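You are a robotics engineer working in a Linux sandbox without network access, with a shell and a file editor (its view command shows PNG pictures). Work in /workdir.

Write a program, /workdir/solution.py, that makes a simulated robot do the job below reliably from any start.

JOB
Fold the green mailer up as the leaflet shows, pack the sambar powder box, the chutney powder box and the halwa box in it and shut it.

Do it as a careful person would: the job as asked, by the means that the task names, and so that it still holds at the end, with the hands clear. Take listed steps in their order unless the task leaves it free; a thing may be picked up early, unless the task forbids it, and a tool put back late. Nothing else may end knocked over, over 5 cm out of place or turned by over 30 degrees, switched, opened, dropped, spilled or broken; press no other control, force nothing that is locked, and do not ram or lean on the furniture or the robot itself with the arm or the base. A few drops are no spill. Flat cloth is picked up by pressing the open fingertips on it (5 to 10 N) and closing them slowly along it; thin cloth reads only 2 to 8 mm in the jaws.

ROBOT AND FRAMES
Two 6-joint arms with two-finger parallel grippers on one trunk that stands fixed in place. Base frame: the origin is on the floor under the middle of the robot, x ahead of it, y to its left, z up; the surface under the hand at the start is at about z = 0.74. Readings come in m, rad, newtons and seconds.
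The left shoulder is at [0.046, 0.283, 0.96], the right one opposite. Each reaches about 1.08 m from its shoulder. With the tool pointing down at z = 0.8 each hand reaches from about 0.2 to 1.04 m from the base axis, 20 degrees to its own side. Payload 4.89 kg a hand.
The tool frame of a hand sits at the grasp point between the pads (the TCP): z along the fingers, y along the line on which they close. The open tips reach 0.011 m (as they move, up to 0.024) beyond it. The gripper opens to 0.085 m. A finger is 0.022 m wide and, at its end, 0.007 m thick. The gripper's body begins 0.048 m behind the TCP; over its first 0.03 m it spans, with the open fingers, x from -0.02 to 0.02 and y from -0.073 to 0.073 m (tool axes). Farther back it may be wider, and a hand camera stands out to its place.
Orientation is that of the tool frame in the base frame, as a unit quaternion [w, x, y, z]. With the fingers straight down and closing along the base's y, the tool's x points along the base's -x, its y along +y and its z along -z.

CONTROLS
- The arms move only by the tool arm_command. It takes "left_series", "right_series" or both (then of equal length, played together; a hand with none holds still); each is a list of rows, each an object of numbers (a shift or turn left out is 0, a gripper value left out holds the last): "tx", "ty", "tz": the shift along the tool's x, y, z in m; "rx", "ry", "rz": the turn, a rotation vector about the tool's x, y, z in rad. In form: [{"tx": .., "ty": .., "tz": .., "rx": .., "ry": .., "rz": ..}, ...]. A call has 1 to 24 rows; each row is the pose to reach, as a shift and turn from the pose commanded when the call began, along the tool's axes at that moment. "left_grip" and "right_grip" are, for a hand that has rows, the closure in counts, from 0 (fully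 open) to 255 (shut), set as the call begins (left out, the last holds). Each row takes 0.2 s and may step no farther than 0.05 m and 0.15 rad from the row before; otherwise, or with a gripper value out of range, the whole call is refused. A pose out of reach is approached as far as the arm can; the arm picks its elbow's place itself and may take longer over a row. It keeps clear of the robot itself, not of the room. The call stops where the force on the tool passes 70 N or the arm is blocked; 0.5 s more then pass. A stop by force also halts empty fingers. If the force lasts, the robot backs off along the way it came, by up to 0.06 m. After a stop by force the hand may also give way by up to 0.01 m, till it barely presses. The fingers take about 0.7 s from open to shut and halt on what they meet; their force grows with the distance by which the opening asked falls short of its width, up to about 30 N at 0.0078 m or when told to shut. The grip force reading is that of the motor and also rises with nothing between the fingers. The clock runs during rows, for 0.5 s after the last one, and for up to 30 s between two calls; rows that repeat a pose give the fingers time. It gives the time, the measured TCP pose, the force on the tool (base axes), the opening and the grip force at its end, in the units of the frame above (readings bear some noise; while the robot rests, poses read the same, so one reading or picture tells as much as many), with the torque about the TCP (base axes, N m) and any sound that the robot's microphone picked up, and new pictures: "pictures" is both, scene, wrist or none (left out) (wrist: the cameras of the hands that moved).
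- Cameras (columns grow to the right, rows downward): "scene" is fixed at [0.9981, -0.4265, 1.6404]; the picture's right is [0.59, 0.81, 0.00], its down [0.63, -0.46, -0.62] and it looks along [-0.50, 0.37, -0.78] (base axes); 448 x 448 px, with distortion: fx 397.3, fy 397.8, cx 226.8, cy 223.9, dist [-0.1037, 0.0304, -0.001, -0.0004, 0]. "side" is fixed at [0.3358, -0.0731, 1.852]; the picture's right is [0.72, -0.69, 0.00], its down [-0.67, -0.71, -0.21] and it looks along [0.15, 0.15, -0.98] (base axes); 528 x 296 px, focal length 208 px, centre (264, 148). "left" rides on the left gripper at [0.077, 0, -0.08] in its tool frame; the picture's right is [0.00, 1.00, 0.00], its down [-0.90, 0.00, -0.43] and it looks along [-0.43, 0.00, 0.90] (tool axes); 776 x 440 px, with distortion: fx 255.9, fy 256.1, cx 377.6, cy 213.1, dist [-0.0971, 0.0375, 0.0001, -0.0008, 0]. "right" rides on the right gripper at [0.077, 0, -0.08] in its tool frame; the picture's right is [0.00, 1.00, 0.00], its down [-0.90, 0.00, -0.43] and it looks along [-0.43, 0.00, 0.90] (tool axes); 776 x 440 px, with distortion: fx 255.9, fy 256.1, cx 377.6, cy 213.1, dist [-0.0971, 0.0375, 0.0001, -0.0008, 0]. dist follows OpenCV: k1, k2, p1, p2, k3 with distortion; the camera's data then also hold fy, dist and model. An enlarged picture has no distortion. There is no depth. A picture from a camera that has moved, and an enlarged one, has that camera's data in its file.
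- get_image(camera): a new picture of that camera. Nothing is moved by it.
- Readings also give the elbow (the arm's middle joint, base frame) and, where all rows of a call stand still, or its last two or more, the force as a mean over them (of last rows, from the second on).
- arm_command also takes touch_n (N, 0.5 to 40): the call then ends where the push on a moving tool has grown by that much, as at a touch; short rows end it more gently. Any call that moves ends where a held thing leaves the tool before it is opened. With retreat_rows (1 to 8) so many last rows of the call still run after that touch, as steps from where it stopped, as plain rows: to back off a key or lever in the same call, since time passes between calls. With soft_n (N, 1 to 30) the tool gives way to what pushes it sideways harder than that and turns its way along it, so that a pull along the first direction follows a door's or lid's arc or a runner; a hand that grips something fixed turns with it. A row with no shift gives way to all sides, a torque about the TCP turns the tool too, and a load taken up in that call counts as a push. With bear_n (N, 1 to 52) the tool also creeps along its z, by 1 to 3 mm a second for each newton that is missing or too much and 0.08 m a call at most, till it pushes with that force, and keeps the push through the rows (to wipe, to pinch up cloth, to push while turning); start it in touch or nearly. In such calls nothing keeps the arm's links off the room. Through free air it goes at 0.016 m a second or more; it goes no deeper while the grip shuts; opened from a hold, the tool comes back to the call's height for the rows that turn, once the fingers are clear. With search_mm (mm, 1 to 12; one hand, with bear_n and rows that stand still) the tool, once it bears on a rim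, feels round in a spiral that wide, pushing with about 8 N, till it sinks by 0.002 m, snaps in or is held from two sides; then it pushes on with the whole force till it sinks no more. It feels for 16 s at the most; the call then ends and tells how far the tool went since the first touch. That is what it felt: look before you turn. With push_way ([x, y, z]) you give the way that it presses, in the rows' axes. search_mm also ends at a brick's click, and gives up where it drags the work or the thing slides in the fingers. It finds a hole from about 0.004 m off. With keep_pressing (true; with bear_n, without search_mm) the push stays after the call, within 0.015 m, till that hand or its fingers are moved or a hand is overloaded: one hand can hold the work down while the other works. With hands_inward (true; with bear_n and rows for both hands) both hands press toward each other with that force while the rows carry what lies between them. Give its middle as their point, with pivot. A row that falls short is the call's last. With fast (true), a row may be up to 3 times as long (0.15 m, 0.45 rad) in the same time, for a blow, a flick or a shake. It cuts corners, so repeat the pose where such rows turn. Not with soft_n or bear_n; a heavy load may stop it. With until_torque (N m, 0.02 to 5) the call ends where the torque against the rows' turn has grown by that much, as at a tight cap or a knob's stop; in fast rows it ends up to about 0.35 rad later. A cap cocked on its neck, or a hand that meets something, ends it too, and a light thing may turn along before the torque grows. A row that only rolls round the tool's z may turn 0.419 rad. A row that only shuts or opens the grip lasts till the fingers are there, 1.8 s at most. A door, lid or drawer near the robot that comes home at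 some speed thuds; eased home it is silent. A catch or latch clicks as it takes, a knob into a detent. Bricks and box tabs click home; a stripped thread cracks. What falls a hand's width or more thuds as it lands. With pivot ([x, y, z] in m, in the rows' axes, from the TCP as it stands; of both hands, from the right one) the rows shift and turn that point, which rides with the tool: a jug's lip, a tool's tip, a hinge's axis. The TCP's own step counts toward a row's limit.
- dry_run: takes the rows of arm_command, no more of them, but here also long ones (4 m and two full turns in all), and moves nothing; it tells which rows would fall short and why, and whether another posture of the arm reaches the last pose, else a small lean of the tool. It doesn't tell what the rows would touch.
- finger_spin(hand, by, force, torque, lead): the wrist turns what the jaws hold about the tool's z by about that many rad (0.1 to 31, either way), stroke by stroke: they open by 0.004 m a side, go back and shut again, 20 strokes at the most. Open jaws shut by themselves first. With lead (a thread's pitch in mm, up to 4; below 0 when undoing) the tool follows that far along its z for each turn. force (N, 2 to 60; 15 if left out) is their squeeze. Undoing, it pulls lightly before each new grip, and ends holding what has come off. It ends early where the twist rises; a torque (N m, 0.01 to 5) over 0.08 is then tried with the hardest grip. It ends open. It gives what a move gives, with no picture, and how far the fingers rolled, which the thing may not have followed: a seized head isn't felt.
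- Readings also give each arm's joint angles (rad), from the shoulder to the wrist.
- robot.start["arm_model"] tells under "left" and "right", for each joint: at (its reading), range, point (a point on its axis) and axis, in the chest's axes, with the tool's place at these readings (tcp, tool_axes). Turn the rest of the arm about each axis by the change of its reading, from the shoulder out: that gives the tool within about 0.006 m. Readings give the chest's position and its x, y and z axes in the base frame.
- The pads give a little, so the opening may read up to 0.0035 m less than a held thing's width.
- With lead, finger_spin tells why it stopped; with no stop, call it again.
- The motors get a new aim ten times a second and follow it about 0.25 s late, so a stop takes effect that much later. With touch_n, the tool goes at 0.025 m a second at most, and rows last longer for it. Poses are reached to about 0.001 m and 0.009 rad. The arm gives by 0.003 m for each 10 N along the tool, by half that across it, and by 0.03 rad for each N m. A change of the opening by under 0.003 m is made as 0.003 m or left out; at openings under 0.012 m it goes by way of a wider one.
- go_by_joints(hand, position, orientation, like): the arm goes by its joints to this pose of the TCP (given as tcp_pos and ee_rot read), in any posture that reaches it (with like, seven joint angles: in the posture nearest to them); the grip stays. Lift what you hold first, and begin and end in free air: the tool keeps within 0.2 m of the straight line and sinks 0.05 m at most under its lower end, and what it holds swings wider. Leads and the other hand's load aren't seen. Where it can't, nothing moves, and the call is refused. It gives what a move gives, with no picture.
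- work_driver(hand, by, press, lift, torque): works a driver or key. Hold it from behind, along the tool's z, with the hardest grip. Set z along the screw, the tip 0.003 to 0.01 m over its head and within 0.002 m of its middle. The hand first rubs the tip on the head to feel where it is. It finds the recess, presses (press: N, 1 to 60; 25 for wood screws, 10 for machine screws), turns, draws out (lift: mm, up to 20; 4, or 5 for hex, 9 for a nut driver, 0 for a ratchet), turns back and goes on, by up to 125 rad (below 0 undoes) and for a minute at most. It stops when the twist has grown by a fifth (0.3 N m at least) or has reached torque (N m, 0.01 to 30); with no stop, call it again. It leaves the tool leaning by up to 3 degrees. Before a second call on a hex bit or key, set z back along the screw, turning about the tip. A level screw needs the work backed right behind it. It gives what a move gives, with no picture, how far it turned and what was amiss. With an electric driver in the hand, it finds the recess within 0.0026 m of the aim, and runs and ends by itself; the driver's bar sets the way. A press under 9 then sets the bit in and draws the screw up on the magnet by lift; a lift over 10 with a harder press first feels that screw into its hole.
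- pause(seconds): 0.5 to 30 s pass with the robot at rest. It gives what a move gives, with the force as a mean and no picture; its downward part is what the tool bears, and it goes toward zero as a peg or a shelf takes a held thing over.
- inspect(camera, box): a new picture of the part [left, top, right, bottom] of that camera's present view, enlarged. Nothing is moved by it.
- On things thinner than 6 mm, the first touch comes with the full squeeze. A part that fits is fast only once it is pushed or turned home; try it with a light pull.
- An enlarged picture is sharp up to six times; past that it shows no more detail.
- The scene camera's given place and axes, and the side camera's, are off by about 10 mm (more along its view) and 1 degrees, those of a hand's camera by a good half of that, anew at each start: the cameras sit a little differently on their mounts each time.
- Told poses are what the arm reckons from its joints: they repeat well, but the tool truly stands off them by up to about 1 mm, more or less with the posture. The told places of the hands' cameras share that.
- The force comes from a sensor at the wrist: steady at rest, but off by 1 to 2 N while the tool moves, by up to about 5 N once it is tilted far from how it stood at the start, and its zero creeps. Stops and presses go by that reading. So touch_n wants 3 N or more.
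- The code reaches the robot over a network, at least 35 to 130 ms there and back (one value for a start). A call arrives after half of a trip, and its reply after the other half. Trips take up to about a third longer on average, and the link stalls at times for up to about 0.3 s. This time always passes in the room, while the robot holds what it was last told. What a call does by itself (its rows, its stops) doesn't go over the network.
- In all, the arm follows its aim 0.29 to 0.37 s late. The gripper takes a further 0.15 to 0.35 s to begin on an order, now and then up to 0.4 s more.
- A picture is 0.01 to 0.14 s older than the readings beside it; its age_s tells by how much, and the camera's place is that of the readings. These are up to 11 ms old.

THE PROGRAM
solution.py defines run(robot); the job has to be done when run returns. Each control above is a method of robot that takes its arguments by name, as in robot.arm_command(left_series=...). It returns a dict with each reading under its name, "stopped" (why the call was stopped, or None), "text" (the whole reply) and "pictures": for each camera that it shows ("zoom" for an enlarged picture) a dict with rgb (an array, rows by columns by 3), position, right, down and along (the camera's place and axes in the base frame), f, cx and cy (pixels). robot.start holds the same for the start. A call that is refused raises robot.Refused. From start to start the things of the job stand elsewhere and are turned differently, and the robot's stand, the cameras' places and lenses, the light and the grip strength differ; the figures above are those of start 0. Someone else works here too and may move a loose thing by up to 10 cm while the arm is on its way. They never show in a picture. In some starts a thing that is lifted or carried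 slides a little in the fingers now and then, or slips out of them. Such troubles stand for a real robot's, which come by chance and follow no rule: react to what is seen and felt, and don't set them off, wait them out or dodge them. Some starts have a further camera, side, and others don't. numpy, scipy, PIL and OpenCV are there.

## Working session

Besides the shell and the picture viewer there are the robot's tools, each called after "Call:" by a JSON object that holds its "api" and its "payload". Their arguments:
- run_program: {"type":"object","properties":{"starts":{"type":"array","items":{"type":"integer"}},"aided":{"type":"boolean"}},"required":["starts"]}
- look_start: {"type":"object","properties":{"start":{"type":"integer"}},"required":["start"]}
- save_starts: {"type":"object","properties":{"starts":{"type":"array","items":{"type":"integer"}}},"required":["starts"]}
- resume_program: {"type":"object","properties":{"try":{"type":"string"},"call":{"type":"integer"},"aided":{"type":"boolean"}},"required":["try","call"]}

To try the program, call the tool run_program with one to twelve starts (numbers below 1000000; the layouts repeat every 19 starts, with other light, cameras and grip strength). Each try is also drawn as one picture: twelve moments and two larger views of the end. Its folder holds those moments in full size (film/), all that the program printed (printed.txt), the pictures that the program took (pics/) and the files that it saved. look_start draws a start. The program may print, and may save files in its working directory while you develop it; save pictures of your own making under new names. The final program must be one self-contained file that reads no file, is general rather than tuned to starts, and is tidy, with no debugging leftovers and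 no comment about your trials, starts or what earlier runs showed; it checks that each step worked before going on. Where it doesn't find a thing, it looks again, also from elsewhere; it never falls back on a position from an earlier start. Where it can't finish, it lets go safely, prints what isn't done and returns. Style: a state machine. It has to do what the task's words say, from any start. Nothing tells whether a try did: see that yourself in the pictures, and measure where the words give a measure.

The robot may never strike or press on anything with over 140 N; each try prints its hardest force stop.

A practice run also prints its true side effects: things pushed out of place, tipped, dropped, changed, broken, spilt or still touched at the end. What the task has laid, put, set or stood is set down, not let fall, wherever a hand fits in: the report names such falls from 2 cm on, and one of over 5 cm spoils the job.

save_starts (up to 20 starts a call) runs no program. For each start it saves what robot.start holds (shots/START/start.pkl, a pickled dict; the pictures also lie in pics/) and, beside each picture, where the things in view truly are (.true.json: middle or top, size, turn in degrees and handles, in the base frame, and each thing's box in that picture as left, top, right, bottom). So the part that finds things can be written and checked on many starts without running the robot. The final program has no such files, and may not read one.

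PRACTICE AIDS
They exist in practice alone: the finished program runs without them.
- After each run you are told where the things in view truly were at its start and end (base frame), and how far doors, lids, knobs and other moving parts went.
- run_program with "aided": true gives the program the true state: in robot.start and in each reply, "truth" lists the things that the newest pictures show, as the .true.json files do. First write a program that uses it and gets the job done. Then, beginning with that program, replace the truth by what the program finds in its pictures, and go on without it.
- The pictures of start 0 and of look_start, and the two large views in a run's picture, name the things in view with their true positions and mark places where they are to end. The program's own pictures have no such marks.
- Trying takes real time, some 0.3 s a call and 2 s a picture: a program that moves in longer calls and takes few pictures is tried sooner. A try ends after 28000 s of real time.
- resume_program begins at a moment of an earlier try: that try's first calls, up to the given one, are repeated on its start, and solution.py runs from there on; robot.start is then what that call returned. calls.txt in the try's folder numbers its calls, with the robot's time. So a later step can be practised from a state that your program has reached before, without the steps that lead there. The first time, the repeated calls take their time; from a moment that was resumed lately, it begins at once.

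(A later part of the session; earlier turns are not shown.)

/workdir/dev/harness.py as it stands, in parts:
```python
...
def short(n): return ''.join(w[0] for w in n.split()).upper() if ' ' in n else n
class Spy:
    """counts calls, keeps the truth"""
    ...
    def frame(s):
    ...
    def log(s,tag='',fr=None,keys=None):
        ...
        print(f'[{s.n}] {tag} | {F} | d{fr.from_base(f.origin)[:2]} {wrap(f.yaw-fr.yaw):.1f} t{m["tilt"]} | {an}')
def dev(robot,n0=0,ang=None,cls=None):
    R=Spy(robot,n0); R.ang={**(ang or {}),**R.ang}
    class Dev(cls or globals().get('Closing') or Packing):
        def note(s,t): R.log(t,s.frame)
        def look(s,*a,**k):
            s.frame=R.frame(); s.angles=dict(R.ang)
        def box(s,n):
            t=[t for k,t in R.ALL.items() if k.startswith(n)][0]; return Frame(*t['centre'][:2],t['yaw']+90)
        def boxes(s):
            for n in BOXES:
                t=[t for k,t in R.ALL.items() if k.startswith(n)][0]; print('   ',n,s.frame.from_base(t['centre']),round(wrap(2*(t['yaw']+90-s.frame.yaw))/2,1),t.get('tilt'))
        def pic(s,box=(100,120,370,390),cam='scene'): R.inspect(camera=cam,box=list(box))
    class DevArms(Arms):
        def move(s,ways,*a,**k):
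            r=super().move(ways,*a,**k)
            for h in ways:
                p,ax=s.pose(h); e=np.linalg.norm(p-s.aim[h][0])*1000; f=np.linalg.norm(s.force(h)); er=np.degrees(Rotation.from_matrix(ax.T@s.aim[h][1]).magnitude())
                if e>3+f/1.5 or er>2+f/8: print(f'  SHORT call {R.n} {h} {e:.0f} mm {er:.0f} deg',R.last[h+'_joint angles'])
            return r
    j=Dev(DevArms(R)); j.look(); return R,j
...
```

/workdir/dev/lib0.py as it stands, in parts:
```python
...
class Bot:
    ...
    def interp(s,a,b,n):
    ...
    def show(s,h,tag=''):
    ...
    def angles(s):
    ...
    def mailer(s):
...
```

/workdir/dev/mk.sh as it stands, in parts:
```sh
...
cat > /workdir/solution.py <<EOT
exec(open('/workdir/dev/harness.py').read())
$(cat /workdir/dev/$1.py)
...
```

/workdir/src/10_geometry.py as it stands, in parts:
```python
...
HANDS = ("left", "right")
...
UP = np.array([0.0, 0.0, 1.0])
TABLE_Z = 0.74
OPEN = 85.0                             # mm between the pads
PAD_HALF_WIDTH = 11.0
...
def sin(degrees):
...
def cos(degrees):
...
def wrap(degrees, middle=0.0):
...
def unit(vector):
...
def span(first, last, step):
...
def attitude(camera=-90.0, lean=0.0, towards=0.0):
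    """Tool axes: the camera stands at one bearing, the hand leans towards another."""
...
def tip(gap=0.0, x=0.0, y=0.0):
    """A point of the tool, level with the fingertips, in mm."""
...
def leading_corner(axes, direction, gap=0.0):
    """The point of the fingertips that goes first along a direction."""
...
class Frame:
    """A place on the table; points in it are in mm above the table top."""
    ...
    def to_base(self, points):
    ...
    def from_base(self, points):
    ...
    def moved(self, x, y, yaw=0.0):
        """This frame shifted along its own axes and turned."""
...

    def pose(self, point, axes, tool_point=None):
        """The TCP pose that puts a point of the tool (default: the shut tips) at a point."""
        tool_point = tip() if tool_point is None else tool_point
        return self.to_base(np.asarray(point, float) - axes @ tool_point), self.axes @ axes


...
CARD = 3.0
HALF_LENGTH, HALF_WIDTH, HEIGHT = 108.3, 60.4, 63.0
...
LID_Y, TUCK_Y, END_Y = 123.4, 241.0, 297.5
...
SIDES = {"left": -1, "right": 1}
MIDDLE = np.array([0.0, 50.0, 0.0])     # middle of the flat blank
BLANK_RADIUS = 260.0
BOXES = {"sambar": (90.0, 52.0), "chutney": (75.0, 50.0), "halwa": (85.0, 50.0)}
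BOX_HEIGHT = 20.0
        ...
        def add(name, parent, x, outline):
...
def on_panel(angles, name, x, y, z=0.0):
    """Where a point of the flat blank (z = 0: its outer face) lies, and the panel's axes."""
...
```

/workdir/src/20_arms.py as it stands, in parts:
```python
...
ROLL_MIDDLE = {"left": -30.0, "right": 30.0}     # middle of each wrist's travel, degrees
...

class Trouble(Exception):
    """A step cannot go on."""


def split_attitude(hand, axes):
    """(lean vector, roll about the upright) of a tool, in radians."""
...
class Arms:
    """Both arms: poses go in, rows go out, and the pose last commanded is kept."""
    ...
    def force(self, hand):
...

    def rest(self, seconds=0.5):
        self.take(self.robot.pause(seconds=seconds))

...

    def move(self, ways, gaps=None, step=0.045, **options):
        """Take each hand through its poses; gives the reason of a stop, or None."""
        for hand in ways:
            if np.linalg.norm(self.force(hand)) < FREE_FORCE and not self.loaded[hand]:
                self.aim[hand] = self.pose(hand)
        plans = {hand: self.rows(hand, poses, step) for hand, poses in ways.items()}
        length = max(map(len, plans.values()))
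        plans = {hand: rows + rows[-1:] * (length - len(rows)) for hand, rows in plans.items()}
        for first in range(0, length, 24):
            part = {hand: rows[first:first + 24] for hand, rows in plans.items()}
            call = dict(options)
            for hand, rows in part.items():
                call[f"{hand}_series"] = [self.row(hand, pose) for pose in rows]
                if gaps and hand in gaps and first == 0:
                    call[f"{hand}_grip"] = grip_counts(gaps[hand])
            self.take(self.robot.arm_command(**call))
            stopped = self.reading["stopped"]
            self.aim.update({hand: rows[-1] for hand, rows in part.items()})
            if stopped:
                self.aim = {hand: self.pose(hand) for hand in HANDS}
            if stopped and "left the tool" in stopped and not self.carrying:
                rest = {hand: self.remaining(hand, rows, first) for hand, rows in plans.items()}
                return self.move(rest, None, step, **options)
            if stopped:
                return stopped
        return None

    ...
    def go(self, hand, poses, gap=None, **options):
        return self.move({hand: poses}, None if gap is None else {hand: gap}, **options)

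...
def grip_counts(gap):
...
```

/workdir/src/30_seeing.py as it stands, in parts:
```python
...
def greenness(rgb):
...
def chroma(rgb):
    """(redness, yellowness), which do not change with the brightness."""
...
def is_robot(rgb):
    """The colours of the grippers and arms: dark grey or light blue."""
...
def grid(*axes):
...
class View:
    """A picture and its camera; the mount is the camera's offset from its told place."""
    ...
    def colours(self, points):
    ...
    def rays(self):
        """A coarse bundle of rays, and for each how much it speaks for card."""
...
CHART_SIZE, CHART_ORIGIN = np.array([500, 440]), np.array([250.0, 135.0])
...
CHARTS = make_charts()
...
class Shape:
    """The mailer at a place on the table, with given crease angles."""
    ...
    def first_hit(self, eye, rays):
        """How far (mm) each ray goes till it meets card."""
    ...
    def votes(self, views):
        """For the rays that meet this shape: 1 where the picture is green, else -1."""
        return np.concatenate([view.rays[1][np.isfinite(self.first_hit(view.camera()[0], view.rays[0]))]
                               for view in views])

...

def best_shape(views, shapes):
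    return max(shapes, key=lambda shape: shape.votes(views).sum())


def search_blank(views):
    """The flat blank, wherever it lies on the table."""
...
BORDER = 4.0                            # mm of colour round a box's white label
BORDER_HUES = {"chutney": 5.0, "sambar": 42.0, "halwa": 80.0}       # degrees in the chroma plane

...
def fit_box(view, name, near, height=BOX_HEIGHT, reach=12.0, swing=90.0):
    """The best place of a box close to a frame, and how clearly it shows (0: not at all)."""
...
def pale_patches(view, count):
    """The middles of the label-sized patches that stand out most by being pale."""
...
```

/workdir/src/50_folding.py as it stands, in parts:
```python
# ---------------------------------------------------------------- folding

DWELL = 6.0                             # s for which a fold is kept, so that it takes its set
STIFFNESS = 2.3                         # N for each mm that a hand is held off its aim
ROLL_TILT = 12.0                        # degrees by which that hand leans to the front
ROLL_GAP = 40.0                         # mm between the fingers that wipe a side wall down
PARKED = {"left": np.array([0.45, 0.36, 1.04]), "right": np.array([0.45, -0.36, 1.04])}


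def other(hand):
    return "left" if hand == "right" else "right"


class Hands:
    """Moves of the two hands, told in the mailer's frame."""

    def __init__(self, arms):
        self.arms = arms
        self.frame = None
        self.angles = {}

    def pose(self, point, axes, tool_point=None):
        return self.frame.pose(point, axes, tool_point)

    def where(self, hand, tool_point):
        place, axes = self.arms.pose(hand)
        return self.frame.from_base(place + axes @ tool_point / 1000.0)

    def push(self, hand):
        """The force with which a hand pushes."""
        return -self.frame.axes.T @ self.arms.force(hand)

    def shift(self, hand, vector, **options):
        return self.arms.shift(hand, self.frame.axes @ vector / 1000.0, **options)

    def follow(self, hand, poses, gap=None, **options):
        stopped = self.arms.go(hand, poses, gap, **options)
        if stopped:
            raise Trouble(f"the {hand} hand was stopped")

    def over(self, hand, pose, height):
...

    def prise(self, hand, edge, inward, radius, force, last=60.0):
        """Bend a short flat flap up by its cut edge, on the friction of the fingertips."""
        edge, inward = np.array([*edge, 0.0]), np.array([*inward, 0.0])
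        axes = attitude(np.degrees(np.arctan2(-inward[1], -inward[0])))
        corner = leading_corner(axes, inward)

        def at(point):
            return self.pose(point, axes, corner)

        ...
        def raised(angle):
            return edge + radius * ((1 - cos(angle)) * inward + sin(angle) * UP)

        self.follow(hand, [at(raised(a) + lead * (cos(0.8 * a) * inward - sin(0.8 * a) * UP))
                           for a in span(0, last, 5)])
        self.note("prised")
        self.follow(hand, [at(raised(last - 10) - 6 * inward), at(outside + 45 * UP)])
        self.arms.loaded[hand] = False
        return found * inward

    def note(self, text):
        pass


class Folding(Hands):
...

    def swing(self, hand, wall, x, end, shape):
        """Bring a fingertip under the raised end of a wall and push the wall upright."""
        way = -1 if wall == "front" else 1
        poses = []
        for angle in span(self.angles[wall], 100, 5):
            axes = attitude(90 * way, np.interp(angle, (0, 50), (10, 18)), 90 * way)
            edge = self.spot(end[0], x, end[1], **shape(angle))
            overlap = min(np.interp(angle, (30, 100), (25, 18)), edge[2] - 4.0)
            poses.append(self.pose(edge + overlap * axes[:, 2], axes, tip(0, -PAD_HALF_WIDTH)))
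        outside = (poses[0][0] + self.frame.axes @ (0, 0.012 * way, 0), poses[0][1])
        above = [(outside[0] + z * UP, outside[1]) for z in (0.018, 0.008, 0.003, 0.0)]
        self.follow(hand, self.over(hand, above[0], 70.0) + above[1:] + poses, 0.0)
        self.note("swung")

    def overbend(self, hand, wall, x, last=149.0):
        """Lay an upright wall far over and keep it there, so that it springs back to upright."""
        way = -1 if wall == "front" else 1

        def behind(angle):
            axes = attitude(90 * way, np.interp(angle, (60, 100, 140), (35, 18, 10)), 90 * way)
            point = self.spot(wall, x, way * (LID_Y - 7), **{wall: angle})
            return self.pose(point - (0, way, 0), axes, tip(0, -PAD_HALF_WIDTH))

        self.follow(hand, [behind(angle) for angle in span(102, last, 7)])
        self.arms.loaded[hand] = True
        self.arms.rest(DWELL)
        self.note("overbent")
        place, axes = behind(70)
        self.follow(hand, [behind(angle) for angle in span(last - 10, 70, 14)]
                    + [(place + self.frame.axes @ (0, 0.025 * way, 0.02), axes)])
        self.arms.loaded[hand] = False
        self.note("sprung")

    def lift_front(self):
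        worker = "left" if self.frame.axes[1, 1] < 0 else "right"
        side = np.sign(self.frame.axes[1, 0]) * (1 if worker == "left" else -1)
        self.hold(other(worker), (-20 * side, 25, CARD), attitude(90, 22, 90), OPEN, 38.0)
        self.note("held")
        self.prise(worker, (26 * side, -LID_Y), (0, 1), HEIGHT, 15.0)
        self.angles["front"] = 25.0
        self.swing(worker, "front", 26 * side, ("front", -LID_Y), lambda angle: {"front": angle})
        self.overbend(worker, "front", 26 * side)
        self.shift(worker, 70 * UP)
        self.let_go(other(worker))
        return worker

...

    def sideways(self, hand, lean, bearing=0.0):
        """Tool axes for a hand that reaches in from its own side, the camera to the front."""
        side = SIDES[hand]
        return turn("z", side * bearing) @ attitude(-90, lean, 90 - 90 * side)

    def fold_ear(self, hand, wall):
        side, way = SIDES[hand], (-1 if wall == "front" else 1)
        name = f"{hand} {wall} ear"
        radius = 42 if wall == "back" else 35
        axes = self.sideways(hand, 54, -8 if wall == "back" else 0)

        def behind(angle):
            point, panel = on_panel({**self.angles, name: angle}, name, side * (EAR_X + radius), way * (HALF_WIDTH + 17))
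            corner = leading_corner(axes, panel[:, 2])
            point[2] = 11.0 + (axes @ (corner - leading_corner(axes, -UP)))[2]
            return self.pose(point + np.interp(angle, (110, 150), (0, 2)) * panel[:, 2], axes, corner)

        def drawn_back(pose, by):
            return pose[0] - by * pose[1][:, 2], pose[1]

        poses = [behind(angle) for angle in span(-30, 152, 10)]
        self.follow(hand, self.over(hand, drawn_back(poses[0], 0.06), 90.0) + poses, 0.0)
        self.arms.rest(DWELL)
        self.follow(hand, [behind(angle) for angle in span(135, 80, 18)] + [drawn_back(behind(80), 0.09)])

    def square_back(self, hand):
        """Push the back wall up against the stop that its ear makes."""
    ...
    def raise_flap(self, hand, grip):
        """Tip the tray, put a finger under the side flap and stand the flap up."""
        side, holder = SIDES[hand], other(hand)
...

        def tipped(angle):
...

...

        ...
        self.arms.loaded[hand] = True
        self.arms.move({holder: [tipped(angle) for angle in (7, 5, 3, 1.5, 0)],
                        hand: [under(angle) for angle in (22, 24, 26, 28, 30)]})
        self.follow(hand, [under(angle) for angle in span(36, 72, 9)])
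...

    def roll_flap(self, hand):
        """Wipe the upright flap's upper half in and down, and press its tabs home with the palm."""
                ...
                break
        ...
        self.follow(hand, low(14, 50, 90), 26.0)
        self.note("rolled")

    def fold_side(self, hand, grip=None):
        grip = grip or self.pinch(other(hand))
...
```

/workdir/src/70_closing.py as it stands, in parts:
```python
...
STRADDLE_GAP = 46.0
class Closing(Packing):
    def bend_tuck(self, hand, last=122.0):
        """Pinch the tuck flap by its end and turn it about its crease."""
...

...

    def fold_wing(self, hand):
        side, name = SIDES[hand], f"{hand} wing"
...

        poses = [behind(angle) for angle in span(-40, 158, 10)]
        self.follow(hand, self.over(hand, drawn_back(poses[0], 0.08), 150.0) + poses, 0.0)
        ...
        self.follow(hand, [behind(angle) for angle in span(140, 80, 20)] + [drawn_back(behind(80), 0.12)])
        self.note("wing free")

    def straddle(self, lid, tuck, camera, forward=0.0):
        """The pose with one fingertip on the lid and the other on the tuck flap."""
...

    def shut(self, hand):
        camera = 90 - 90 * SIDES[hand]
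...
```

View /tmp/a.png

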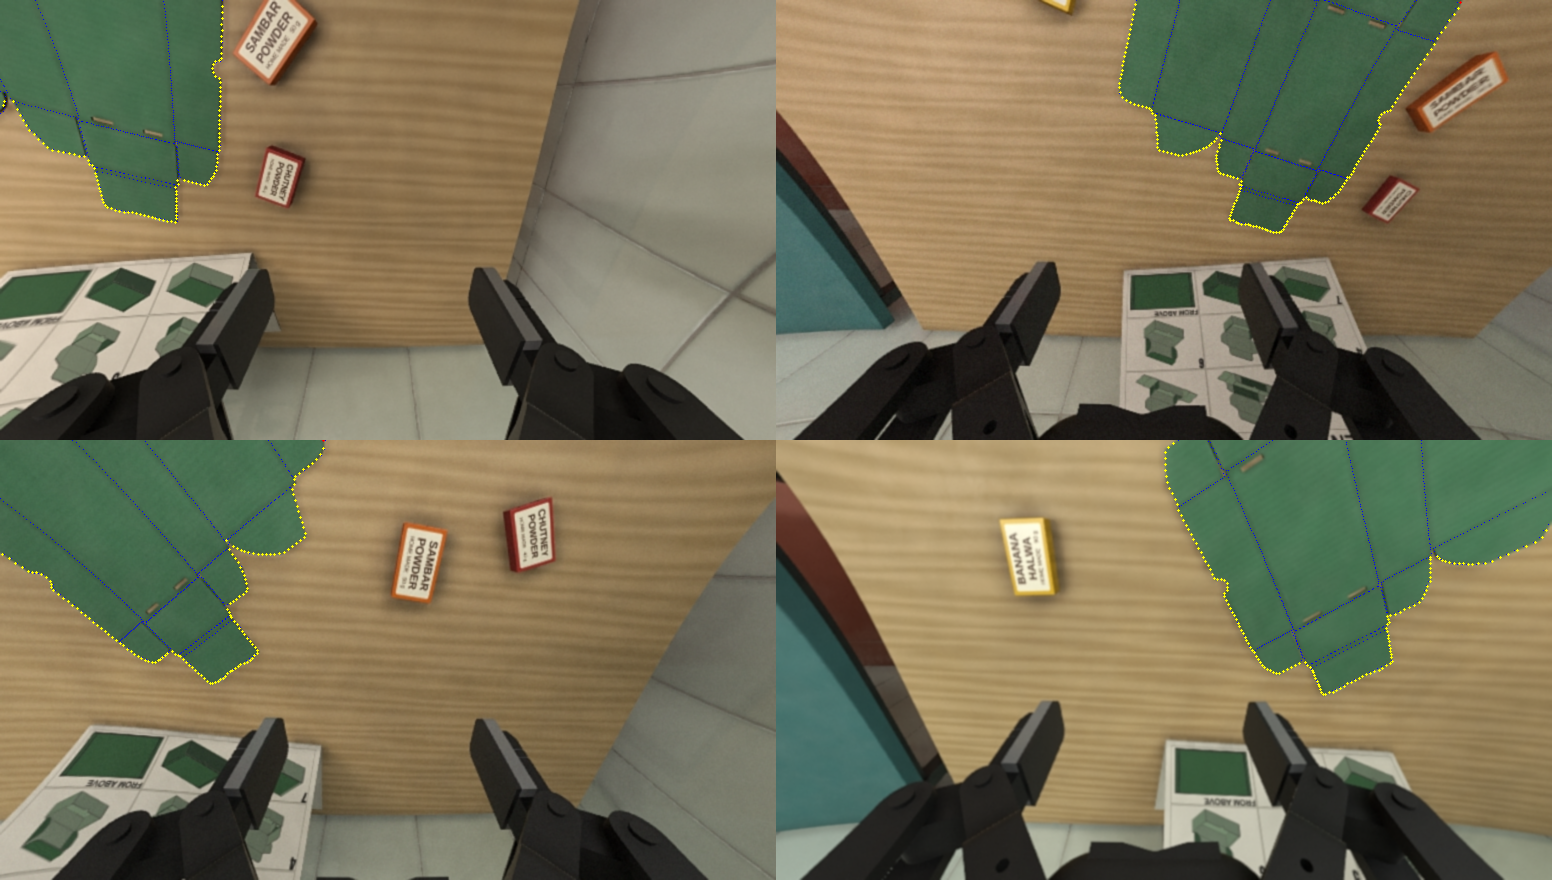

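```bash
cd /workdir && cat >> src/30_seeing.py <<'E'


def search_boxes(views, names, height=BOX_HEIGHT):
    """name: frame, for those of the boxes that the pictures show."""
    patches = [(view, patch) for view in views for patch in pale_patches(view, 6)]
    found = {}
    for name in names:
        fits = [fit_box(view, name, patch, height) for view, patch in patches]
        box, contrast = max(fits, key=lambda fit: fit[1], default=(None, 0.0))
        if contrast > CLEAR:
            found[name] = box
    return found


# ---------------------------------------------------------------- the table

class Table:
    """A map of the table top: where it ends, and where the leaflet's stand takes up room."""

    STEP = 0.005

    def __init__(self, views, frame, boxes):
        self.xs, self.ys = np.arange(0.15, 1.05, self.STEP), np.arange(-0.6, 0.6, self.STEP)
        self.cells = grid(self.xs, self.ys, [TABLE_Z])[:, :, 0]
        from_blank = self.from_blank(frame)
        top = (from_blank < 0.008) | (self.from_boxes(boxes) < 0.06)
        for view in views:
            rgb = view.colours(self.cells)
            plain = ~is_robot(rgb) & (greenness(rgb) < 0.0)
            beside = plain & (from_blank > 0.01) & (from_blank < 0.06)
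            if beside.any():
                red, yellow = np.moveaxis(chroma(rgb) - np.median(chroma(rgb[beside]), 0), -1, 0)
                wood = plain & (red + yellow > -0.12) & (np.abs(red - yellow) < 0.2)
                top |= cv2.medianBlur(wood.astype(np.uint8), 5) > 0
        self.top = cv2.morphologyEx(top.astype(np.uint8), cv2.MORPH_CLOSE, np.ones((5, 5))) > 0
        middle = np.searchsorted(self.xs, frame.to_base(MIDDLE)[0])
        on_top = self.top[:middle, np.abs(self.ys) < 0.4].mean(1) > 0.6
        self.near = self.xs[middle - np.argmin(np.r_[on_top[::-1], False])]
        self.far = self.xs[middle - 1 + np.argmin(np.pad(self.top[middle:], ((0, 1), (0, 0))), 0)]

    def distance_to(self, mask):
        return cv2.distanceTransform((~mask).astype(np.uint8), cv2.DIST_L2, 5) * self.STEP

    def from_blank(self, frame):
        spot = np.clip(frame.from_base(self.cells)[..., :2] + CHART_ORIGIN, 0, CHART_SIZE - 1).astype(int)
        return self.distance_to(CHARTS.any(0)[spot[..., 1], spot[..., 0]])

    def from_boxes(self, boxes):
        distances = [np.linalg.norm(self.cells - box.origin, axis=-1) for box in boxes]
        return np.min([np.ones(self.cells.shape[:2]), *distances], 0)

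    def place(self, wanted, in_front, behind):
        """A working place on the middle line, with room (m) towards the robot and towards the leaflet."""
        return Frame(min(max(wanted, self.near + in_front), self.far[np.abs(self.ys) < 0.16].min() - behind), 0.0, -90.0)

    def turning_x(self):
        """How far out the blank's middle may lie while it is turned."""
        radius = BLANK_RADIUS / 1000.0 + 0.015
        within = np.abs(self.ys) < radius
        return np.min(self.far[within] - np.sqrt(radius ** 2 - self.ys[within] ** 2))

    def parking(self, box, others, frame):
        """The free spot beside the working room that is nearest to a box."""
        free = ((self.distance_to(~self.top) > 0.07) & (self.from_boxes(others) > 0.125) & (self.from_blank(frame) > 0.07)
                & (self.cells[..., 1] * np.sign(box.y) > WORKING_HALF_WIDTH + 0.03) & (self.cells[..., 0] < 0.75))
        if not free.any():
            raise Trouble("there is no room to set a box aside")
        spots = self.cells[free]
        return Frame(*spots[np.argmin(np.linalg.norm(spots - box.origin, axis=-1))][:2], -90.0)
E
python - <<'E'
s=open('/workdir/src/30_seeing.py').read()
s=s.replace('''BORDER_HUES =''','''CLEAR = 0.06                            # least step in chroma from label to border
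BORDER_HUES =''',1)
s=s.replace('''class Table:''','''WORKING_HALF_WIDTH = 0.375              # m to each side in which no box may stand while the mailer is folded


class Table:''')
s=s.replace('''def best_shape(views, shapes):
    return max(shapes, key=lambda shape: shape.votes(views).sum())
''','''def search_place(views, shape):
    """The shape where it covers most green, within a hand's width of where it was."""
    for reach, swing in ((120.0, 36.0), (24.0, 8.0)):
        shifts = np.linspace(-reach, reach, 7)
        moves = grid(shifts, shifts, np.linspace(-swing, swing, 5)).reshape(-1, 3)
        shape = max((Shape(shape.frame.moved(*move), shape.angles) for move in moves), key=lambda one: one.votes(views))
    return shape


def search_angle(views, shape, name):
    """The shape with one crease at the angle that the pictures speak for most."""
    def support(one):
        edges = sum(len(one.edges(view, 3)[0]) for view in views)
        return one.votes(views) + edges - 0.04 * abs(one.angles[name] - shape.angles[name])

    return max((Shape(shape.frame, {**shape.angles, name: angle}) for angle in np.arange(0.0, 126.0, 5.0)), key=support)
''')
s=s.replace('''        """For the rays that meet this shape: 1 where the picture is green, else -1."""
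        return np.concatenate([view.rays[1][np.isfinite(self.first_hit(view.camera()[0], view.rays[0]))]
                               for view in views])''','''        """By how many the green rays outnumber the others among those that meet this shape."""
        return sum(view.rays[1][np.isfinite(self.first_hit(view.camera()[0], view.rays[0]))].sum() for view in views)''')
open('/workdir/src/30_seeing.py','w').write(s)

s=open('/workdir/src/20_arms.py').read()
s=s.replace('''class Trouble(Exception):
    """A step cannot go on."""


''','')
s=s.replace('''    def rest(self, seconds=0.5):''','''    def picture(self, camera):
        return self.robot.get_image(camera=camera)["pictures"][camera]

    def rest(self, seconds=0.5):''')
open('/workdir/src/20_arms.py','w').write(s)
open('/workdir/src/00_head.py','w').write('''"""Folds the green mailer, packs the three boxes into it and shuts it.

The hand cameras are calibrated on the flat blank. After each step a model of the
mailer is fitted to their pictures, which gives its place and its crease angles;
a step whose result falls short is done again.
"""
from collections import Counter
from functools import cached_property

import cv2
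import numpy as np
from scipy.ndimage import map_coordinates
from scipy.spatial.transform import Rotation


class Trouble(Exception):
    """A step cannot go on."""
''')
E
cat > src/40_hands.py <<'E'
# ---------------------------------------------------------------- looking and holding

STIFFNESS = 2.3                         # N for each mm that a hand is held off its aim
CAMERA_PLACE = np.array([0.077, 0.0, -0.08])    # in the tool's frame
WELL_SEEN = 0.6                         # least share of the model's edges that must be found


def other(hand):
    return "left" if hand == "right" else "right"


def looking_at(target, bearing, elevation, distance):
    """The hand's pose that has its camera look at a point (base frame), clear of the fingers."""
    axes = attitude(bearing, 78.0 - elevation, bearing)
    away = np.array([cos(elevation) * cos(bearing), cos(elevation) * sin(bearing), sin(elevation)])
    return target + distance * away - axes @ CAMERA_PLACE, axes


class Hands:
    """What is known of the scene, and the moves that all steps share, told in the mailer's frame."""

    def __init__(self, arms):
        self.arms = arms
        self.mounts = {hand: np.zeros(6) for hand in HANDS}
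        self.frame = None
        self.angles = {}
        self.locked = set()
        self.boxes = {}
        self.table = None

    def pose(self, point, axes, tool_point=None):
        return self.frame.pose(point, axes, tool_point)

    def where(self, hand, tool_point):
        place, axes = self.arms.pose(hand)
        return self.frame.from_base(place + axes @ tool_point / 1000.0)

    def push(self, hand):
        """The force with which a hand pushes."""
        return -self.frame.axes.T @ self.arms.force(hand)

    def spot(self, name, x, y, **angles):
        return on_panel({**self.angles, **angles}, name, x, y)[0]

    def angle(self, name):
        return self.angles.get(name, 0.0)

    def shift(self, hand, vector, **options):
        return self.arms.shift(hand, self.frame.axes @ vector / 1000.0, **options)

    def follow(self, hand, poses, gap=None, **options):
        self.follow_all({hand: poses}, gap, **options)

    def follow_all(self, ways, gap=None, **options):
        stopped = self.arms.move(ways, gap, **options)
        if stopped:
            raise Trouble(f"a move was stopped ({stopped})")

    def over(self, hand, pose, height):
        """The way to a pose that goes up, across at a height (mm) and down."""
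        (here, axes), level = self.arms.aim[hand], TABLE_Z + height / 1000.0
        way = [(np.r_[here[:2], level], axes)] if here[2] < level else []
        return way + ([(np.r_[pose[0][:2], level], pose[1])] if pose[0][2] < level else []) + [pose]

    def reach(self, hand, pose, gap=None, height=130.0):
        self.follow(hand, self.over(hand, pose, height), gap)

    def views(self, *hands):
        self.arms.rest()
        return [View(self.arms.picture(hand), self.mounts[hand]) for hand in hands]

    def views_from(self, poses, height=200.0):
        self.follow_all({hand: self.over(hand, pose, height) for hand, pose in poses.items()}, 0.0)
        return self.views(*poses)

    def station(self, hand, bearing=115.0, elevation=50.0, distance=0.4):
        """Where a hand stands to look at the mailer."""
        return looking_at(self.frame.to_base((0, 40, 30)), -SIDES[hand] * bearing, elevation, distance)

    def measure(self, views, *unsure):
        """Fit the mailer to some pictures, trying all angles for the unsure creases; tells whether it fits."""
        free = [name for name in self.angles if name not in self.locked]
        for lost in (False, True):
            shape = Shape(self.frame, self.angles)
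            shape, share = fit_shape(views, search_place(views, shape) if lost else shape, free)
            if unsure:
                for name in unsure:
                    shape = search_angle(views, shape, name)
                shape, share = fit_shape(views, shape, free)
            if share > WELL_SEEN:
                self.frame, self.angles = shape.frame, shape.angles
                return True
        return False

    def look(self, hands=HANDS, *unsure):
        """Measure the mailer from the hands' stations, and from other places if need be."""
        for stand in ((), (100.0, 62.0, 0.45), (135.0, 42.0, 0.36)):
            views = self.views_from({hand: self.station(hand, *stand) for hand in hands})
            if self.measure(views, *unsure):
                return views
        raise Trouble("the mailer does not look as it should")

    def touch_down(self, hand, depth):
        if not self.shift(hand, -depth * UP, touch_n=4.0):
            raise Trouble(f"the {hand} hand felt nothing under it")

    def hold(self, hand, point, axes, gap, force, height=130.0):
        """Pin the mailer to the table with the fingertips, and have the other hand see that it lies still."""
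        above = [self.pose(np.add(point, z * UP), axes, leading_corner(axes, -UP, gap)) for z in (20, 9, 5)]
        self.follow(hand, self.over(hand, above[0], height) + above[1:], gap)
        self.touch_down(hand, 12.0)
        self.arms.loaded[hand] = True
        along = self.frame.axes.T @ self.arms.aim[hand][1][:, 2]
        self.shift(hand, unit(along - 0.7 * UP) * force / 2.5)
        missing = -force * UP - self.push(hand)
        if np.linalg.norm(missing) > 0.15 * force:
            self.shift(hand, missing / 3.0)
        expected = self.frame
        self.look([other(hand)])
        if not self.frame.is_near(expected, 12.0, 5.0):
            raise Trouble("the mailer has been moved")

    def unload(self, hand):
        """The pose at which a pressing hand stands, to go to before it is lifted."""
        self.arms.loaded[hand] = False
        place, axes = self.arms.pose(hand)
        return place + 0.002 * UP, axes

    def let_go(self, *hands, height=110.0):
        poses = {hand: self.unload(hand) for hand in hands}
        self.follow_all({hand: [(place, axes), (place + height / 1000.0 * UP, axes)] for hand, (place, axes) in poses.items()})

    def pinch(self, hand, goal=None):
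        """Take the front wall between the fingers, and slide the mailer to a goal; gives the grip."""
        side = SIDES[hand]
        point, axes = np.array([55.0 * side, -HALF_WIDTH, 32.0]), attitude(90 - 90 * side)
        self.reach(hand, self.pose(self.spot("front", 55.0 * side, -LID_Y + 8) * (1, 1, 0) + 32 * UP, axes), 44.0)
        self.follow(hand, [self.pose(point, axes)], 0.0)
        self.arms.rest()
        self.arms.loaded[hand] = True
        self.note(f"pinched {self.arms.gap(hand):.1f}")
        if not 1.2 < self.arms.gap(hand) < 5.0:
            raise Trouble("the front wall is not between the fingers")
        self.angles["front"] = 90.0
        if goal and not self.frame.is_near(goal, 10.0, 2.0):
            self.follow(hand, [frame.pose(point, axes) for frame in self.frame.way_to(goal)])
            self.frame = goal
        return point, axes

    def unpinch(self, hand):
        self.arms.grip(hand, 30.0)
        self.arms.loaded[hand] = False
        self.shift(hand, 90 * UP)

    def note(self, text):
        pass
E
python - <<'E'
s=open('/workdir/src/10_geometry.py').read()
s=s.replace('''    def pose(self, point, axes''','''    def is_near(self, goal, mm, degrees):
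        return np.linalg.norm(self.from_base(goal.origin)) < mm and abs(wrap(goal.yaw - self.yaw)) < degrees

    def way_to(self, goal):
        """Frames that lead to another one in small steps."""
        shift, swing = self.from_base(goal.origin)[:2], wrap(goal.yaw - self.yaw)
        shares = span(0.0, 1.0, 1 / max(abs(swing) / 5, np.linalg.norm(shift) / 15, 1))[1:]
        return [self.moved(*shift * share, swing * share) for share in shares]

    def pose(self, point, axes''')
open('/workdir/src/10_geometry.py','w').write(s)
s=open('/workdir/src/20_arms.py').read()
s=s.replace("def move(self, ways, gaps=None,","def move(self, ways, gap=None,").replace('''                if gaps and hand in gaps and first == 0:
                    call[f"{hand}_grip"] = grip_counts(gaps[hand])''','''                if gap is not None and first == 0:
                    call[f"{hand}_grip"] = grip_counts(gap)''').replace("None if gap is None else {hand: gap}","gap")
open('/workdir/src/20_arms.py','w').write(s)

s=open('/workdir/src/50_folding.py').read()
prise=s[s.index('    def prise('):s.index('    def note(')]
swing=s[s.index('    def swing('):s.index('    def lift_front(')]
rest=s[s.index('    def sideways('):s.index('    def fold_side(')]
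head='''# ---------------------------------------------------------------- folding

DWELL = 6.0                             # s for which a fold is kept, so that it takes its set
ROLL_TILT = 12.0                        # degrees by which the hand that rolls a side wall leans to the front
ROLL_GAP = 40.0                         # mm between the fingers that wipe a side wall down


class Folding(Hands):
    """The moves that make the tray."""

    def slide_blank(self, goal):
        """Press on the flat blank with both hands, and take it towards a goal; a quarter turn at most."""
        swing = np.clip(wrap(goal.yaw - self.frame.yaw), -96.0, 96.0)
        start, end = self.frame.to_base(MIDDLE), goal.to_base(MIDDLE)
        turning = min(end[0], self.table.turning_x()) if abs(swing) > 12 else end[0]
        corner = (turning, start[1]) if turning < start[0] else (start[0], end[1])
        stops = [Frame(*start[:2], -swing / 2), Frame(*corner, -swing / 2), Frame(turning, end[1], -swing / 2),
                 Frame(turning, end[1], swing / 2)]
        if abs(wrap(goal.yaw - self.frame.yaw - swing)) < 1:
            stops.append(Frame(*end[:2], swing / 2))

        def pressing(hand, frame, z):
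            axes = attitude(-90 * SIDES[hand], 15, -90 * SIDES[hand])
            return frame.pose((0, -85 * SIDES[hand], CARD + z), axes, leading_corner(axes, -UP))

        self.follow_all({hand: self.over(hand, pressing(hand, stops[0], 20), 120.0)
                         + [pressing(hand, stops[0], z) for z in (9, 5)] for hand in HANDS}, 0.0)
        if not self.arms.move({hand: [pressing(hand, stops[0], -7)] for hand in HANDS}, touch_n=4.0):
            raise Trouble("the hands felt nothing under them")
        expected = self.frame
        if not self.measure(self.views(*HANDS)) or not self.frame.is_near(expected, 15.0, 5.0):
            raise Trouble("the mailer has been moved")
        self.arms.loaded = dict.fromkeys(HANDS, True)
        frames = stops[:1] * 2 + [frame for one, two in zip(stops, stops[1:]) for frame in one.way_to(two)]
        self.follow_all({hand: [pressing(hand, frame, -5) for frame in frames] for hand in HANDS})
        self.frame = Frame(stops[-1].x, stops[-1].y, self.frame.yaw + swing).moved(*-MIDDLE[:2])
        self.note("slid")
        self.let_go(*HANDS)

'''
mid='''    def raise_front(self):
        self.hold("right", (20, 25, CARD), attitude(90, 22, 90), OPEN, 38.0)
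        if self.angle("front") < 12:
            self.prise("left", (-26, -LID_Y), (0, 1), HEIGHT, 15.0)
            self.angles["front"] = 25.0
            self.look(["left"], "front")
        if self.angle("front") >= 12:
            self.swing("left", "front", -26.0, ("front", -LID_Y), lambda angle: {"front": angle})
            self.overbend("left", "front", -26.0)
        self.let_go(*HANDS)

    def raise_tuck(self):
        self.hold("left", (-15, 150, CARD), attitude(-90, 18, -90), OPEN, 38.0)
        self.prise("right", (20, END_Y), (0, -1), END_Y - TUCK_Y, 14.0, 55.0)
        self.angles["tuck"] = 24.0
        self.let_go(*HANDS)

    def raise_back(self):
        self.hold("left", (-158, -15, CARD), attitude(180, 30, 180), 40.0, 30.0)
        self.angles = {"back": 0.0, "lid": 0.0, **self.angles}
        self.swing("right", "back", -30.0, ("tuck", END_Y), lambda angle: {"back": angle, "lid": min(angle, 10.0)})
        corner = self.spot("lid", -30, TUCK_Y, back=100, lid=8) + (0, 2, 0)
        self.follow("right", [self.pose(corner, attitude(90, 18, 90), tip(0, -PAD_HALF_WIDTH))])
        self.overbend("right", "back", -30.0)
        self.angles["lid"] = 3.0
        self.follow("right", [self.pose((230, 130, 110), attitude(0, 20, 0))])
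        self.let_go("left")

'''
swing=swing.replace('''        self.note("sprung")''','''        self.angles[wall] = 86.0''')
rest=rest.replace('''        self.follow(hand, [behind(angle) for angle in span(135, 80, 18)] + [drawn_back(behind(80), 0.09)])
''','''        self.follow(hand, [behind(angle) for angle in span(135, 80, 18)] + [drawn_back(behind(80), 0.09)])
        self.angles[name] = 89.0
''').replace('''        self.arms.move({holder: [tipped(angle) for angle in (7, 5, 3, 1.5, 0)],
                        hand:''','''        self.follow_all({holder: [tipped(angle) for angle in (7, 5, 3, 1.5, 0)],
                         hand:''').replace('''        self.note("rolled")
''','''        self.angles.update({f"{hand} outer": 89.5, f"{hand} top": 86.0, f"{hand} inner": 94.0})
        self.note("rolled")
        return self.arms.clicks > clicks
''').replace("self.over(hand, drawn_back(poses[0], 0.06), 90.0)","self.over(hand, drawn_back(poses[0], 0.07), 110.0)")
prise=prise.replace("        return found * inward\n","")
open('/workdir/src/50_folding.py','w').write(head+prise+swing+mid+rest.rstrip()+'\n')
E
cat > src/60_packing.py <<'E'
# ---------------------------------------------------------------- packing

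BOX_AXES = attitude(-90, 15, -90)       # a box is held across its width, clear of the open lid
BOX_Y = 3.5
GRIP_HEIGHT = 8.0                       # mm from a held box's bottom to the fingertips


def facing(hand, box):
    """Of a box's two frames, the one that the wrist reaches more easily."""
    return Frame(box.x, box.y, wrap(2 * box.yaw, 2 * (ROLL_MIDDLE[hand] - 90)) / 2)


def gripping(frame, name, z):
    return frame.pose((0, 0, GRIP_HEIGHT + z), BOX_AXES, tip(BOXES[name][1]))


class Packing(Folding):
    """The moves with the boxes."""

    def hand_for(self, name):
        return "left" if self.boxes[name].y > self.frame.y else "right"

    def see_box(self, hand, name, near, z=0.0):
        """Where a box is, if it is close to where it is expected (z: of its bottom); else None."""
        box, contrast = fit_box(self.views(hand)[0], name, near, BOX_HEIGHT + z, 15.0, 18.0)
        self.note(f"{name} seen {near.from_base(box.origin)[:2]} {box.yaw - near.yaw:.1f} contrast {contrast:.2f}")
        return box if contrast > CLEAR else None

    def find_box(self, name):
        """Look for a box from above its last known place, then all over the table."""
        last = self.boxes.pop(name, None)
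        targets = [(last.x, last.y)] if last else []
        for x, y in targets + [(0.5, 0.4), (0.5, -0.4), (0.75, 0.35), (0.75, -0.35), (0.4, 0.1), (0.7, -0.1)]:
            hand = "left" if y > 0 else "right"
            pose = looking_at(np.array([x, y, TABLE_Z]), -SIDES[hand] * 150.0, 68.0, 0.42)
            self.boxes.update(search_boxes(self.views_from({hand: pose}, 290.0), [name]))
            self.follow(hand, [self.station(hand)])
            if name in self.boxes:
                return
        raise Trouble(f"the {name} box is nowhere to be seen")

    def pick(self, hand, name):
        """Take a box across its width; tells whether it is in the fingers."""
        width = BOXES[name][1]
        box = facing(hand, self.boxes[name])
        self.follow(hand, self.over(hand, gripping(box, name, 45), 110.0 if abs(box.y) > 0.3 else 280.0), width + 26)
        box = self.see_box(hand, name, box)
        if box:
            self.follow(hand, [gripping(box, name, 22)])
            touched = self.arms.go(hand, [gripping(box, name, 0)], touch_n=5.0)
            seen = self.see_box(hand, name, box)
            if seen and not touched and seen.is_near(box, 6.0, 6.0):
                self.follow(hand, [gripping(seen, name, 0)] * 3, width - 7)
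                self.note(f"gripped {self.arms.gap(hand):.1f}")
                if abs(self.arms.gap(hand) - width) < 3.0:
                    self.boxes[name] = seen
                    self.arms.carrying = True
                    return True
                self.arms.grip(hand, width + 20)
        self.shift(hand, 60 * UP)
        return False

    def carry(self, hand, name, poses):
        stopped = self.arms.go(hand, poses)
        if stopped or abs(self.arms.gap(hand) - BOXES[name][1]) > 4.0:
            raise Trouble(f"the {name} box has slipped")

    def set_down(self, hand, name, frame, floor, opening):
        """Lower the held box till it stands, and open the fingers."""
        self.carry(hand, name, [gripping(frame, name, floor + 10)])
        self.touch_down(hand, 15.0)
        self.note(f"down {self.where(hand, tip(BOXES[name][1]))}")
        self.arms.carrying = False
        self.arms.grip(hand, BOXES[name][1] + opening)
        self.follow(hand, [gripping(frame, name, floor + 22)])
        self.boxes[name] = frame

    def set_aside(self, hand, name, spot):
        start = self.boxes[name]
        self.carry(hand, name, [gripping(frame, name, 26) for frame in [start] + start.way_to(spot)[1::2] + [spot]])
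        self.set_down(hand, name, spot, 0.0, 16.0)

    def put(self, hand, name, x):
        """Carry the held box round the open lid and stand it in the tray."""
        def at(x, y, z):
            return gripping(self.frame.moved(x, y), name, z)

        start = self.boxes[name]
        self.carry(hand, name, [gripping(start, name, 30), at(SIDES[hand] * 290, -14, 30), at(SIDES[hand] * 200, -14, 80)])
        held = self.see_box(hand, name, self.frame.moved(SIDES[hand] * 200, -14), 80)
        if held is None:
            raise Trouble(f"the {name} box does not sit right in the fingers")
        y = BOX_Y - 14 - self.frame.from_base(held.origin)[1]
        self.carry(hand, name, [at(x, y - 17, 80), at(x, y - 5, 68), at(x, y, 42)])
        self.set_down(hand, name, self.frame.moved(x, y), CARD, 5.0)
        self.follow(hand, [at(x, -25, 90)])

    def spread(self, hand):
        """Push the first two boxes apart with the backs of the opening fingers."""
        def at(y, z, gap):
            return self.pose((0, y, z), BOX_AXES, tip(gap))

        self.follow(hand, [at(-25, 95, 0), at(BOX_Y, 40, 0), at(BOX_Y, 12, 0)], 0.0)
        for gap in (20, 38, 56):
            self.follow(hand, [at(BOX_Y, 12, gap)], gap)
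        self.follow(hand, [at(BOX_Y, 12, 56)], 48.0)
        self.follow(hand, [at(BOX_Y, 35, 48), at(-25, 95, 48)])

    def gather(self, hand):
        """Slide the outer boxes in towards the middle one, with the fingertips on their tops."""
        def at(x, y, z):
            return self.pose((x, y, z), BOX_AXES, tip(0, PAD_HALF_WIDTH))

        self.follow(hand, [at(0, -25, 95)], 0.0)
        for side in (-1, 1):
            self.follow(hand, [at(side * 54, BOX_Y, 55), at(side * 58, BOX_Y, 30)])
            self.touch_down(hand, 12.0)
            level = self.where(hand, tip(0, PAD_HALF_WIDTH))[2] - 1.5
            self.arms.loaded[hand] = True
            self.follow(hand, [at(side * x, BOX_Y, level) for x in (58, 54, 50, 46, 43, 43)])
            self.arms.loaded[hand] = False
            self.follow(hand, [at(side * 43, BOX_Y, 50)])
        self.follow(hand, [at(20, -25, 95)])
E
python - <<'E'
s=open('/workdir/src/70_closing.py').read()
a=s.index('    def bend_tuck('); b=s.index('    def fold_wing(')
s=s[:a]+'''    """The moves that shut the mailer."""

    def bend_tuck(self, hand, last=110.0):
        """Press on the end of the tuck flap from above, and take it round its crease."""
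        axes = attitude(-90)

        def on(angle, sunk):
            late = np.interp(angle, (60, 100), (0, 1))
            return self.pose(self.spot("tuck", 0, END_Y - 7 * late, tuck=angle) - sunk * UP, axes, tip(0, -8 * late))

        first = self.angle("tuck")
        self.follow(hand, self.over(hand, on(first, -25), 290.0) + [on(first, -8), on(first, 0), on(first, 3)], 0.0)
        self.arms.loaded[hand] = True
        self.note("on the tuck")
        self.follow(hand, [on(angle, np.interp(angle, (30, 80), (4, 1))) for angle in span(first, last, 6)])
        self.arms.rest(DWELL)
        self.note("tuck over")
        self.arms.loaded[hand] = False
        self.follow(hand, [on(angle, 0) for angle in span(last - 10, 60, 10)] + [on(55, -50)])
        self.angles["tuck"] = 62.0

'''+s[b:]
s=s.replace("def fold_wing(self, hand):","def fold_wing(self, hand, last=158.0):").replace("span(-40, 158, 10)","span(-40, last, 10)").replace('''        self.note("wing free")''','''        self.angles[name] = 95.0''')
a=s.index('    def shut(')
s=s[:a]+'''    def lower_lid(self, hand):
        """Bring the lid down with the tuck flap held in, so that the flap enters behind the front wall."""
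        camera = 90 - 90 * SIDES[hand]
        lid, tuck = self.angle("back") + self.angle("lid"), self.angle("tuck")
        first = self.straddle(lid, tuck - 8, camera)
        self.follow(hand, self.over(hand, (first[0] - 0.05 * first[1][:, 2], first[1]), 280.0) + [first], STRADDLE_GAP)
        self.arms.loaded[hand] = True
        self.note("astride")
        bends = ((lid, lid + 20, 135, 152, 160), (tuck, 92, 108, 108, 103))
        self.follow(hand, [self.straddle(angle, np.interp(angle, *bends), camera) for angle in span(lid, 158, 3.5)])
        self.note("entered")
        self.follow(hand, [self.straddle(158, 104, camera, forward) for forward in (5, 10, 15)]
                    + [self.straddle(angle, 104, camera, 15) for angle in span(161, 171, 3)])
        self.note("lowered")
        self.arms.loaded[hand] = False
        self.follow(hand, [self.straddle(angle, 104, camera, 15) for angle in span(166, 146, 7)])
        self.shift(hand, 50 * UP)
        self.angles.update(lid=171.0 - self.angle("back"), tuck=98.0)

    def press_lid(self, hand):
        def at(z):
            return self.pose((0, -38, z), attitude(-90))

        self.follow(hand, self.over(hand, at(105), 170.0) + [at(z) for z in (95, 85, 78)], 0.0)
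        self.arms.go(hand, [at(HEIGHT - 1.5)], touch_n=14.0)
        self.arms.rest(DWELL)
        self.note("pressed")
        self.follow(hand, [at(75), at(130)])
        self.angles.update(lid=180.0 - self.angle("back"), tuck=91.0)
'''
open('/workdir/src/70_closing.py','w').write(s)
E
cat > src/80_job.py <<'E'
# ---------------------------------------------------------------- the job

# state: (what it does, how often it may be entered)
STATES = {
    "survey": ("finding the mailer and the boxes", 3),
    "clear": ("setting the boxes aside", 10),
    "align": ("turning the blank to face the robot", 7),
    "front": ("folding the front wall", 5),
    "back": ("folding the back wall", 7),
    "ears": ("folding the ears", 7),
    "sides": ("rolling the side walls", 7),
    "pack": ("packing the boxes", 12),
    "wings": ("folding the lid's wings", 7),
    "shut": ("shutting the lid", 6),
}
SURVEY_STANDS = (((0.40, 0.30), 180.0, 78.0), ((0.60, 0.06), 90.0, 55.0), ((0.68, 0.22), 180.0, 52.0))


class Job(Closing):
    """The state machine. Each state does one thing, measures the result and names the next state."""

    def __init__(self, arms):
        super().__init__(arms)
        self.entered = Counter()
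        self.packed = []

    def run(self):
        state = "survey"
        while state != "done":
            self.entered[state] += 1
            if self.entered[state] > STATES[state][1]:
                left = list(STATES)[list(STATES).index(state):]
                print("Not done:", ", ".join(STATES[name][0] for name in left))
                return
            try:
                state = getattr(self, state)()
            except Trouble as trouble:
                print(f"While {STATES[state][0]}: {trouble}")
                self.recover()
        print("The mailer is folded, packed and shut.")

    def recover(self):
        self.note("recover")
        raise SystemExit

    def survey(self):
        """Calibrate the hand cameras on the blank, and map the table."""
        views, nearer = [], 0.04 * (self.entered["survey"] - 1)
        for (x, y), bearing, elevation in SURVEY_STANDS:
            views += self.views_from({hand: looking_at(np.array([x + nearer, -side * y, TABLE_Z]), -side * bearing, elevation, 0.46)
                                      for hand, side in SIDES.items()}, 300.0)
        blank, share = fit_shape(views, search_blank(views), mounts=list(self.mounts.values()))
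        if share < 0.8:
            return "survey"
        self.frame = blank.frame
        self.boxes = search_boxes(views, BOXES)
        for name in BOXES.keys() - self.boxes.keys():
            self.find_box(name)
        self.table = Table(views, self.frame, self.boxes.values())
        self.note(f"surveyed {share:.2f} near {self.table.near:.3f} far {self.table.far[88:152].min():.3f} turning {self.table.turning_x():.3f} {self.mounts}")
        return "clear"

    def clear(self):
        crowding = [name for name, box in self.boxes.items() if abs(box.y) < WORKING_HALF_WIDTH]
        if not crowding:
            self.look()
            return "align"
        name = max(crowding, key=lambda key: abs(self.boxes[key].y))
        hand = self.hand_for(name)
        spot = self.table.parking(self.boxes[name], [box for key, box in self.boxes.items() if key != name], self.frame)
        if self.pick(hand, name):
            self.set_aside(hand, name, spot)
        else:
            self.find_box(name)
        return "clear"

    def align(self):
        goal = self.table.place(0.52, 0.16, 0.315)
        if self.frame.is_near(goal, 12.0, 4.0):
            return "front"
        self.slide_blank(goal)
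        self.look()
        return "align"

    def front(self):
        self.raise_front()
        self.look(HANDS, "front")
        return "back" if self.angle("front") > 76 else "front"

    def back(self):
        goal = self.table.place(0.47, 0.085, 0.345)
        if not self.frame.is_near(goal, 12.0, 4.0):
            self.pinch("left", goal)
            self.unpinch("left")
            self.look()
        if self.angle("tuck") < 12:
            self.raise_tuck()
            self.look(HANDS, "tuck")
        if self.angle("tuck") >= 12:
            self.raise_back()
            self.look(HANDS, "back")
        return "ears" if self.angle("back") > 76 else "back"

    def ears(self):
        for hand in ("right", "left"):
            for _ in range(3):
                walls = [wall for wall in ("back", "front") if self.angle(f"{hand} {wall} ear") < 78]
                if not walls:
                    break
                if not self.arms.loaded[other(hand)]:
                    self.pinch(other(hand), self.table.place(0.47, 0.085, 0.25))
                    self.look([hand])
                for wall in walls:
                    self.fold_ear(hand, wall)
                self.look([hand], *(f"{hand} {wall} ear" for wall in walls))
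            else:
                raise Trouble(f"the {hand} ears do not stay in")
            if self.arms.loaded[other(hand)]:
                self.unpinch(other(hand))
                self.look()
        return "sides"

    def sides(self):
        hand = next(hand for hand in ("right", "left") if f"{hand} inner" not in self.locked)
        grip = self.pinch(other(hand), self.table.place(0.47, 0.085, 0.25))
        self.look([hand])
        if self.angle("back") < 86:
            self.square_back(hand)
            self.note("squared")
        self.raise_flap(hand, grip)
        clicked = self.roll_flap(hand)
        self.unpinch(other(hand))
        self.look()
        if not clicked:
            raise Trouble(f"the {hand} wall's tabs did not click home")
        self.locked.update(f"{hand} {part}" for part in ("outer", "top", "inner", "front ear", "back ear"))
        return "pack" if f"{other(hand)} inner" in self.locked else "sides"

    def pack(self):
        name = next(name for name in BOXES if name not in self.packed)
        hand = self.hand_for(name)
        if not self.pick(hand, name):
            self.find_box(name)
            return "pack"
        self.put(hand, name, (-38, 38, 0)[len(self.packed)])
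        self.packed.append(name)
        if len(self.packed) == 2:
            self.spread(hand)
        if len(self.packed) == 3:
            self.gather(hand)
        self.look()
        return "wings" if len(self.packed) == 3 else "pack"

    def wings(self):
        for hand in ("right", "left"):
            if self.angle(f"{hand} wing") < 88:
                self.pinch(other(hand))
                self.look([hand])
                self.fold_wing(hand)
                self.unpinch(other(hand))
                self.look(HANDS, f"{hand} wing")
                return "wings"
        return "shut"

    def shut(self):
        if self.angle("tuck") < 48:
            self.bend_tuck("left")
            self.look(HANDS, "tuck")
            return "shut"
        if self.angle("back") + self.angle("lid") < 160:
            self.follow("right", [self.station("right", 100.0, 40.0, 0.45)])
            self.lower_lid("left")
            self.look(HANDS, "lid")
            return "shut"
        self.press_lid("left")
        self.look(HANDS, "lid")
        return "done" if self.angle("back") + self.angle("lid") > 175 else "shut"


def run(robot):
    Job(Arms(robot)).run()
E
python - <<'E'
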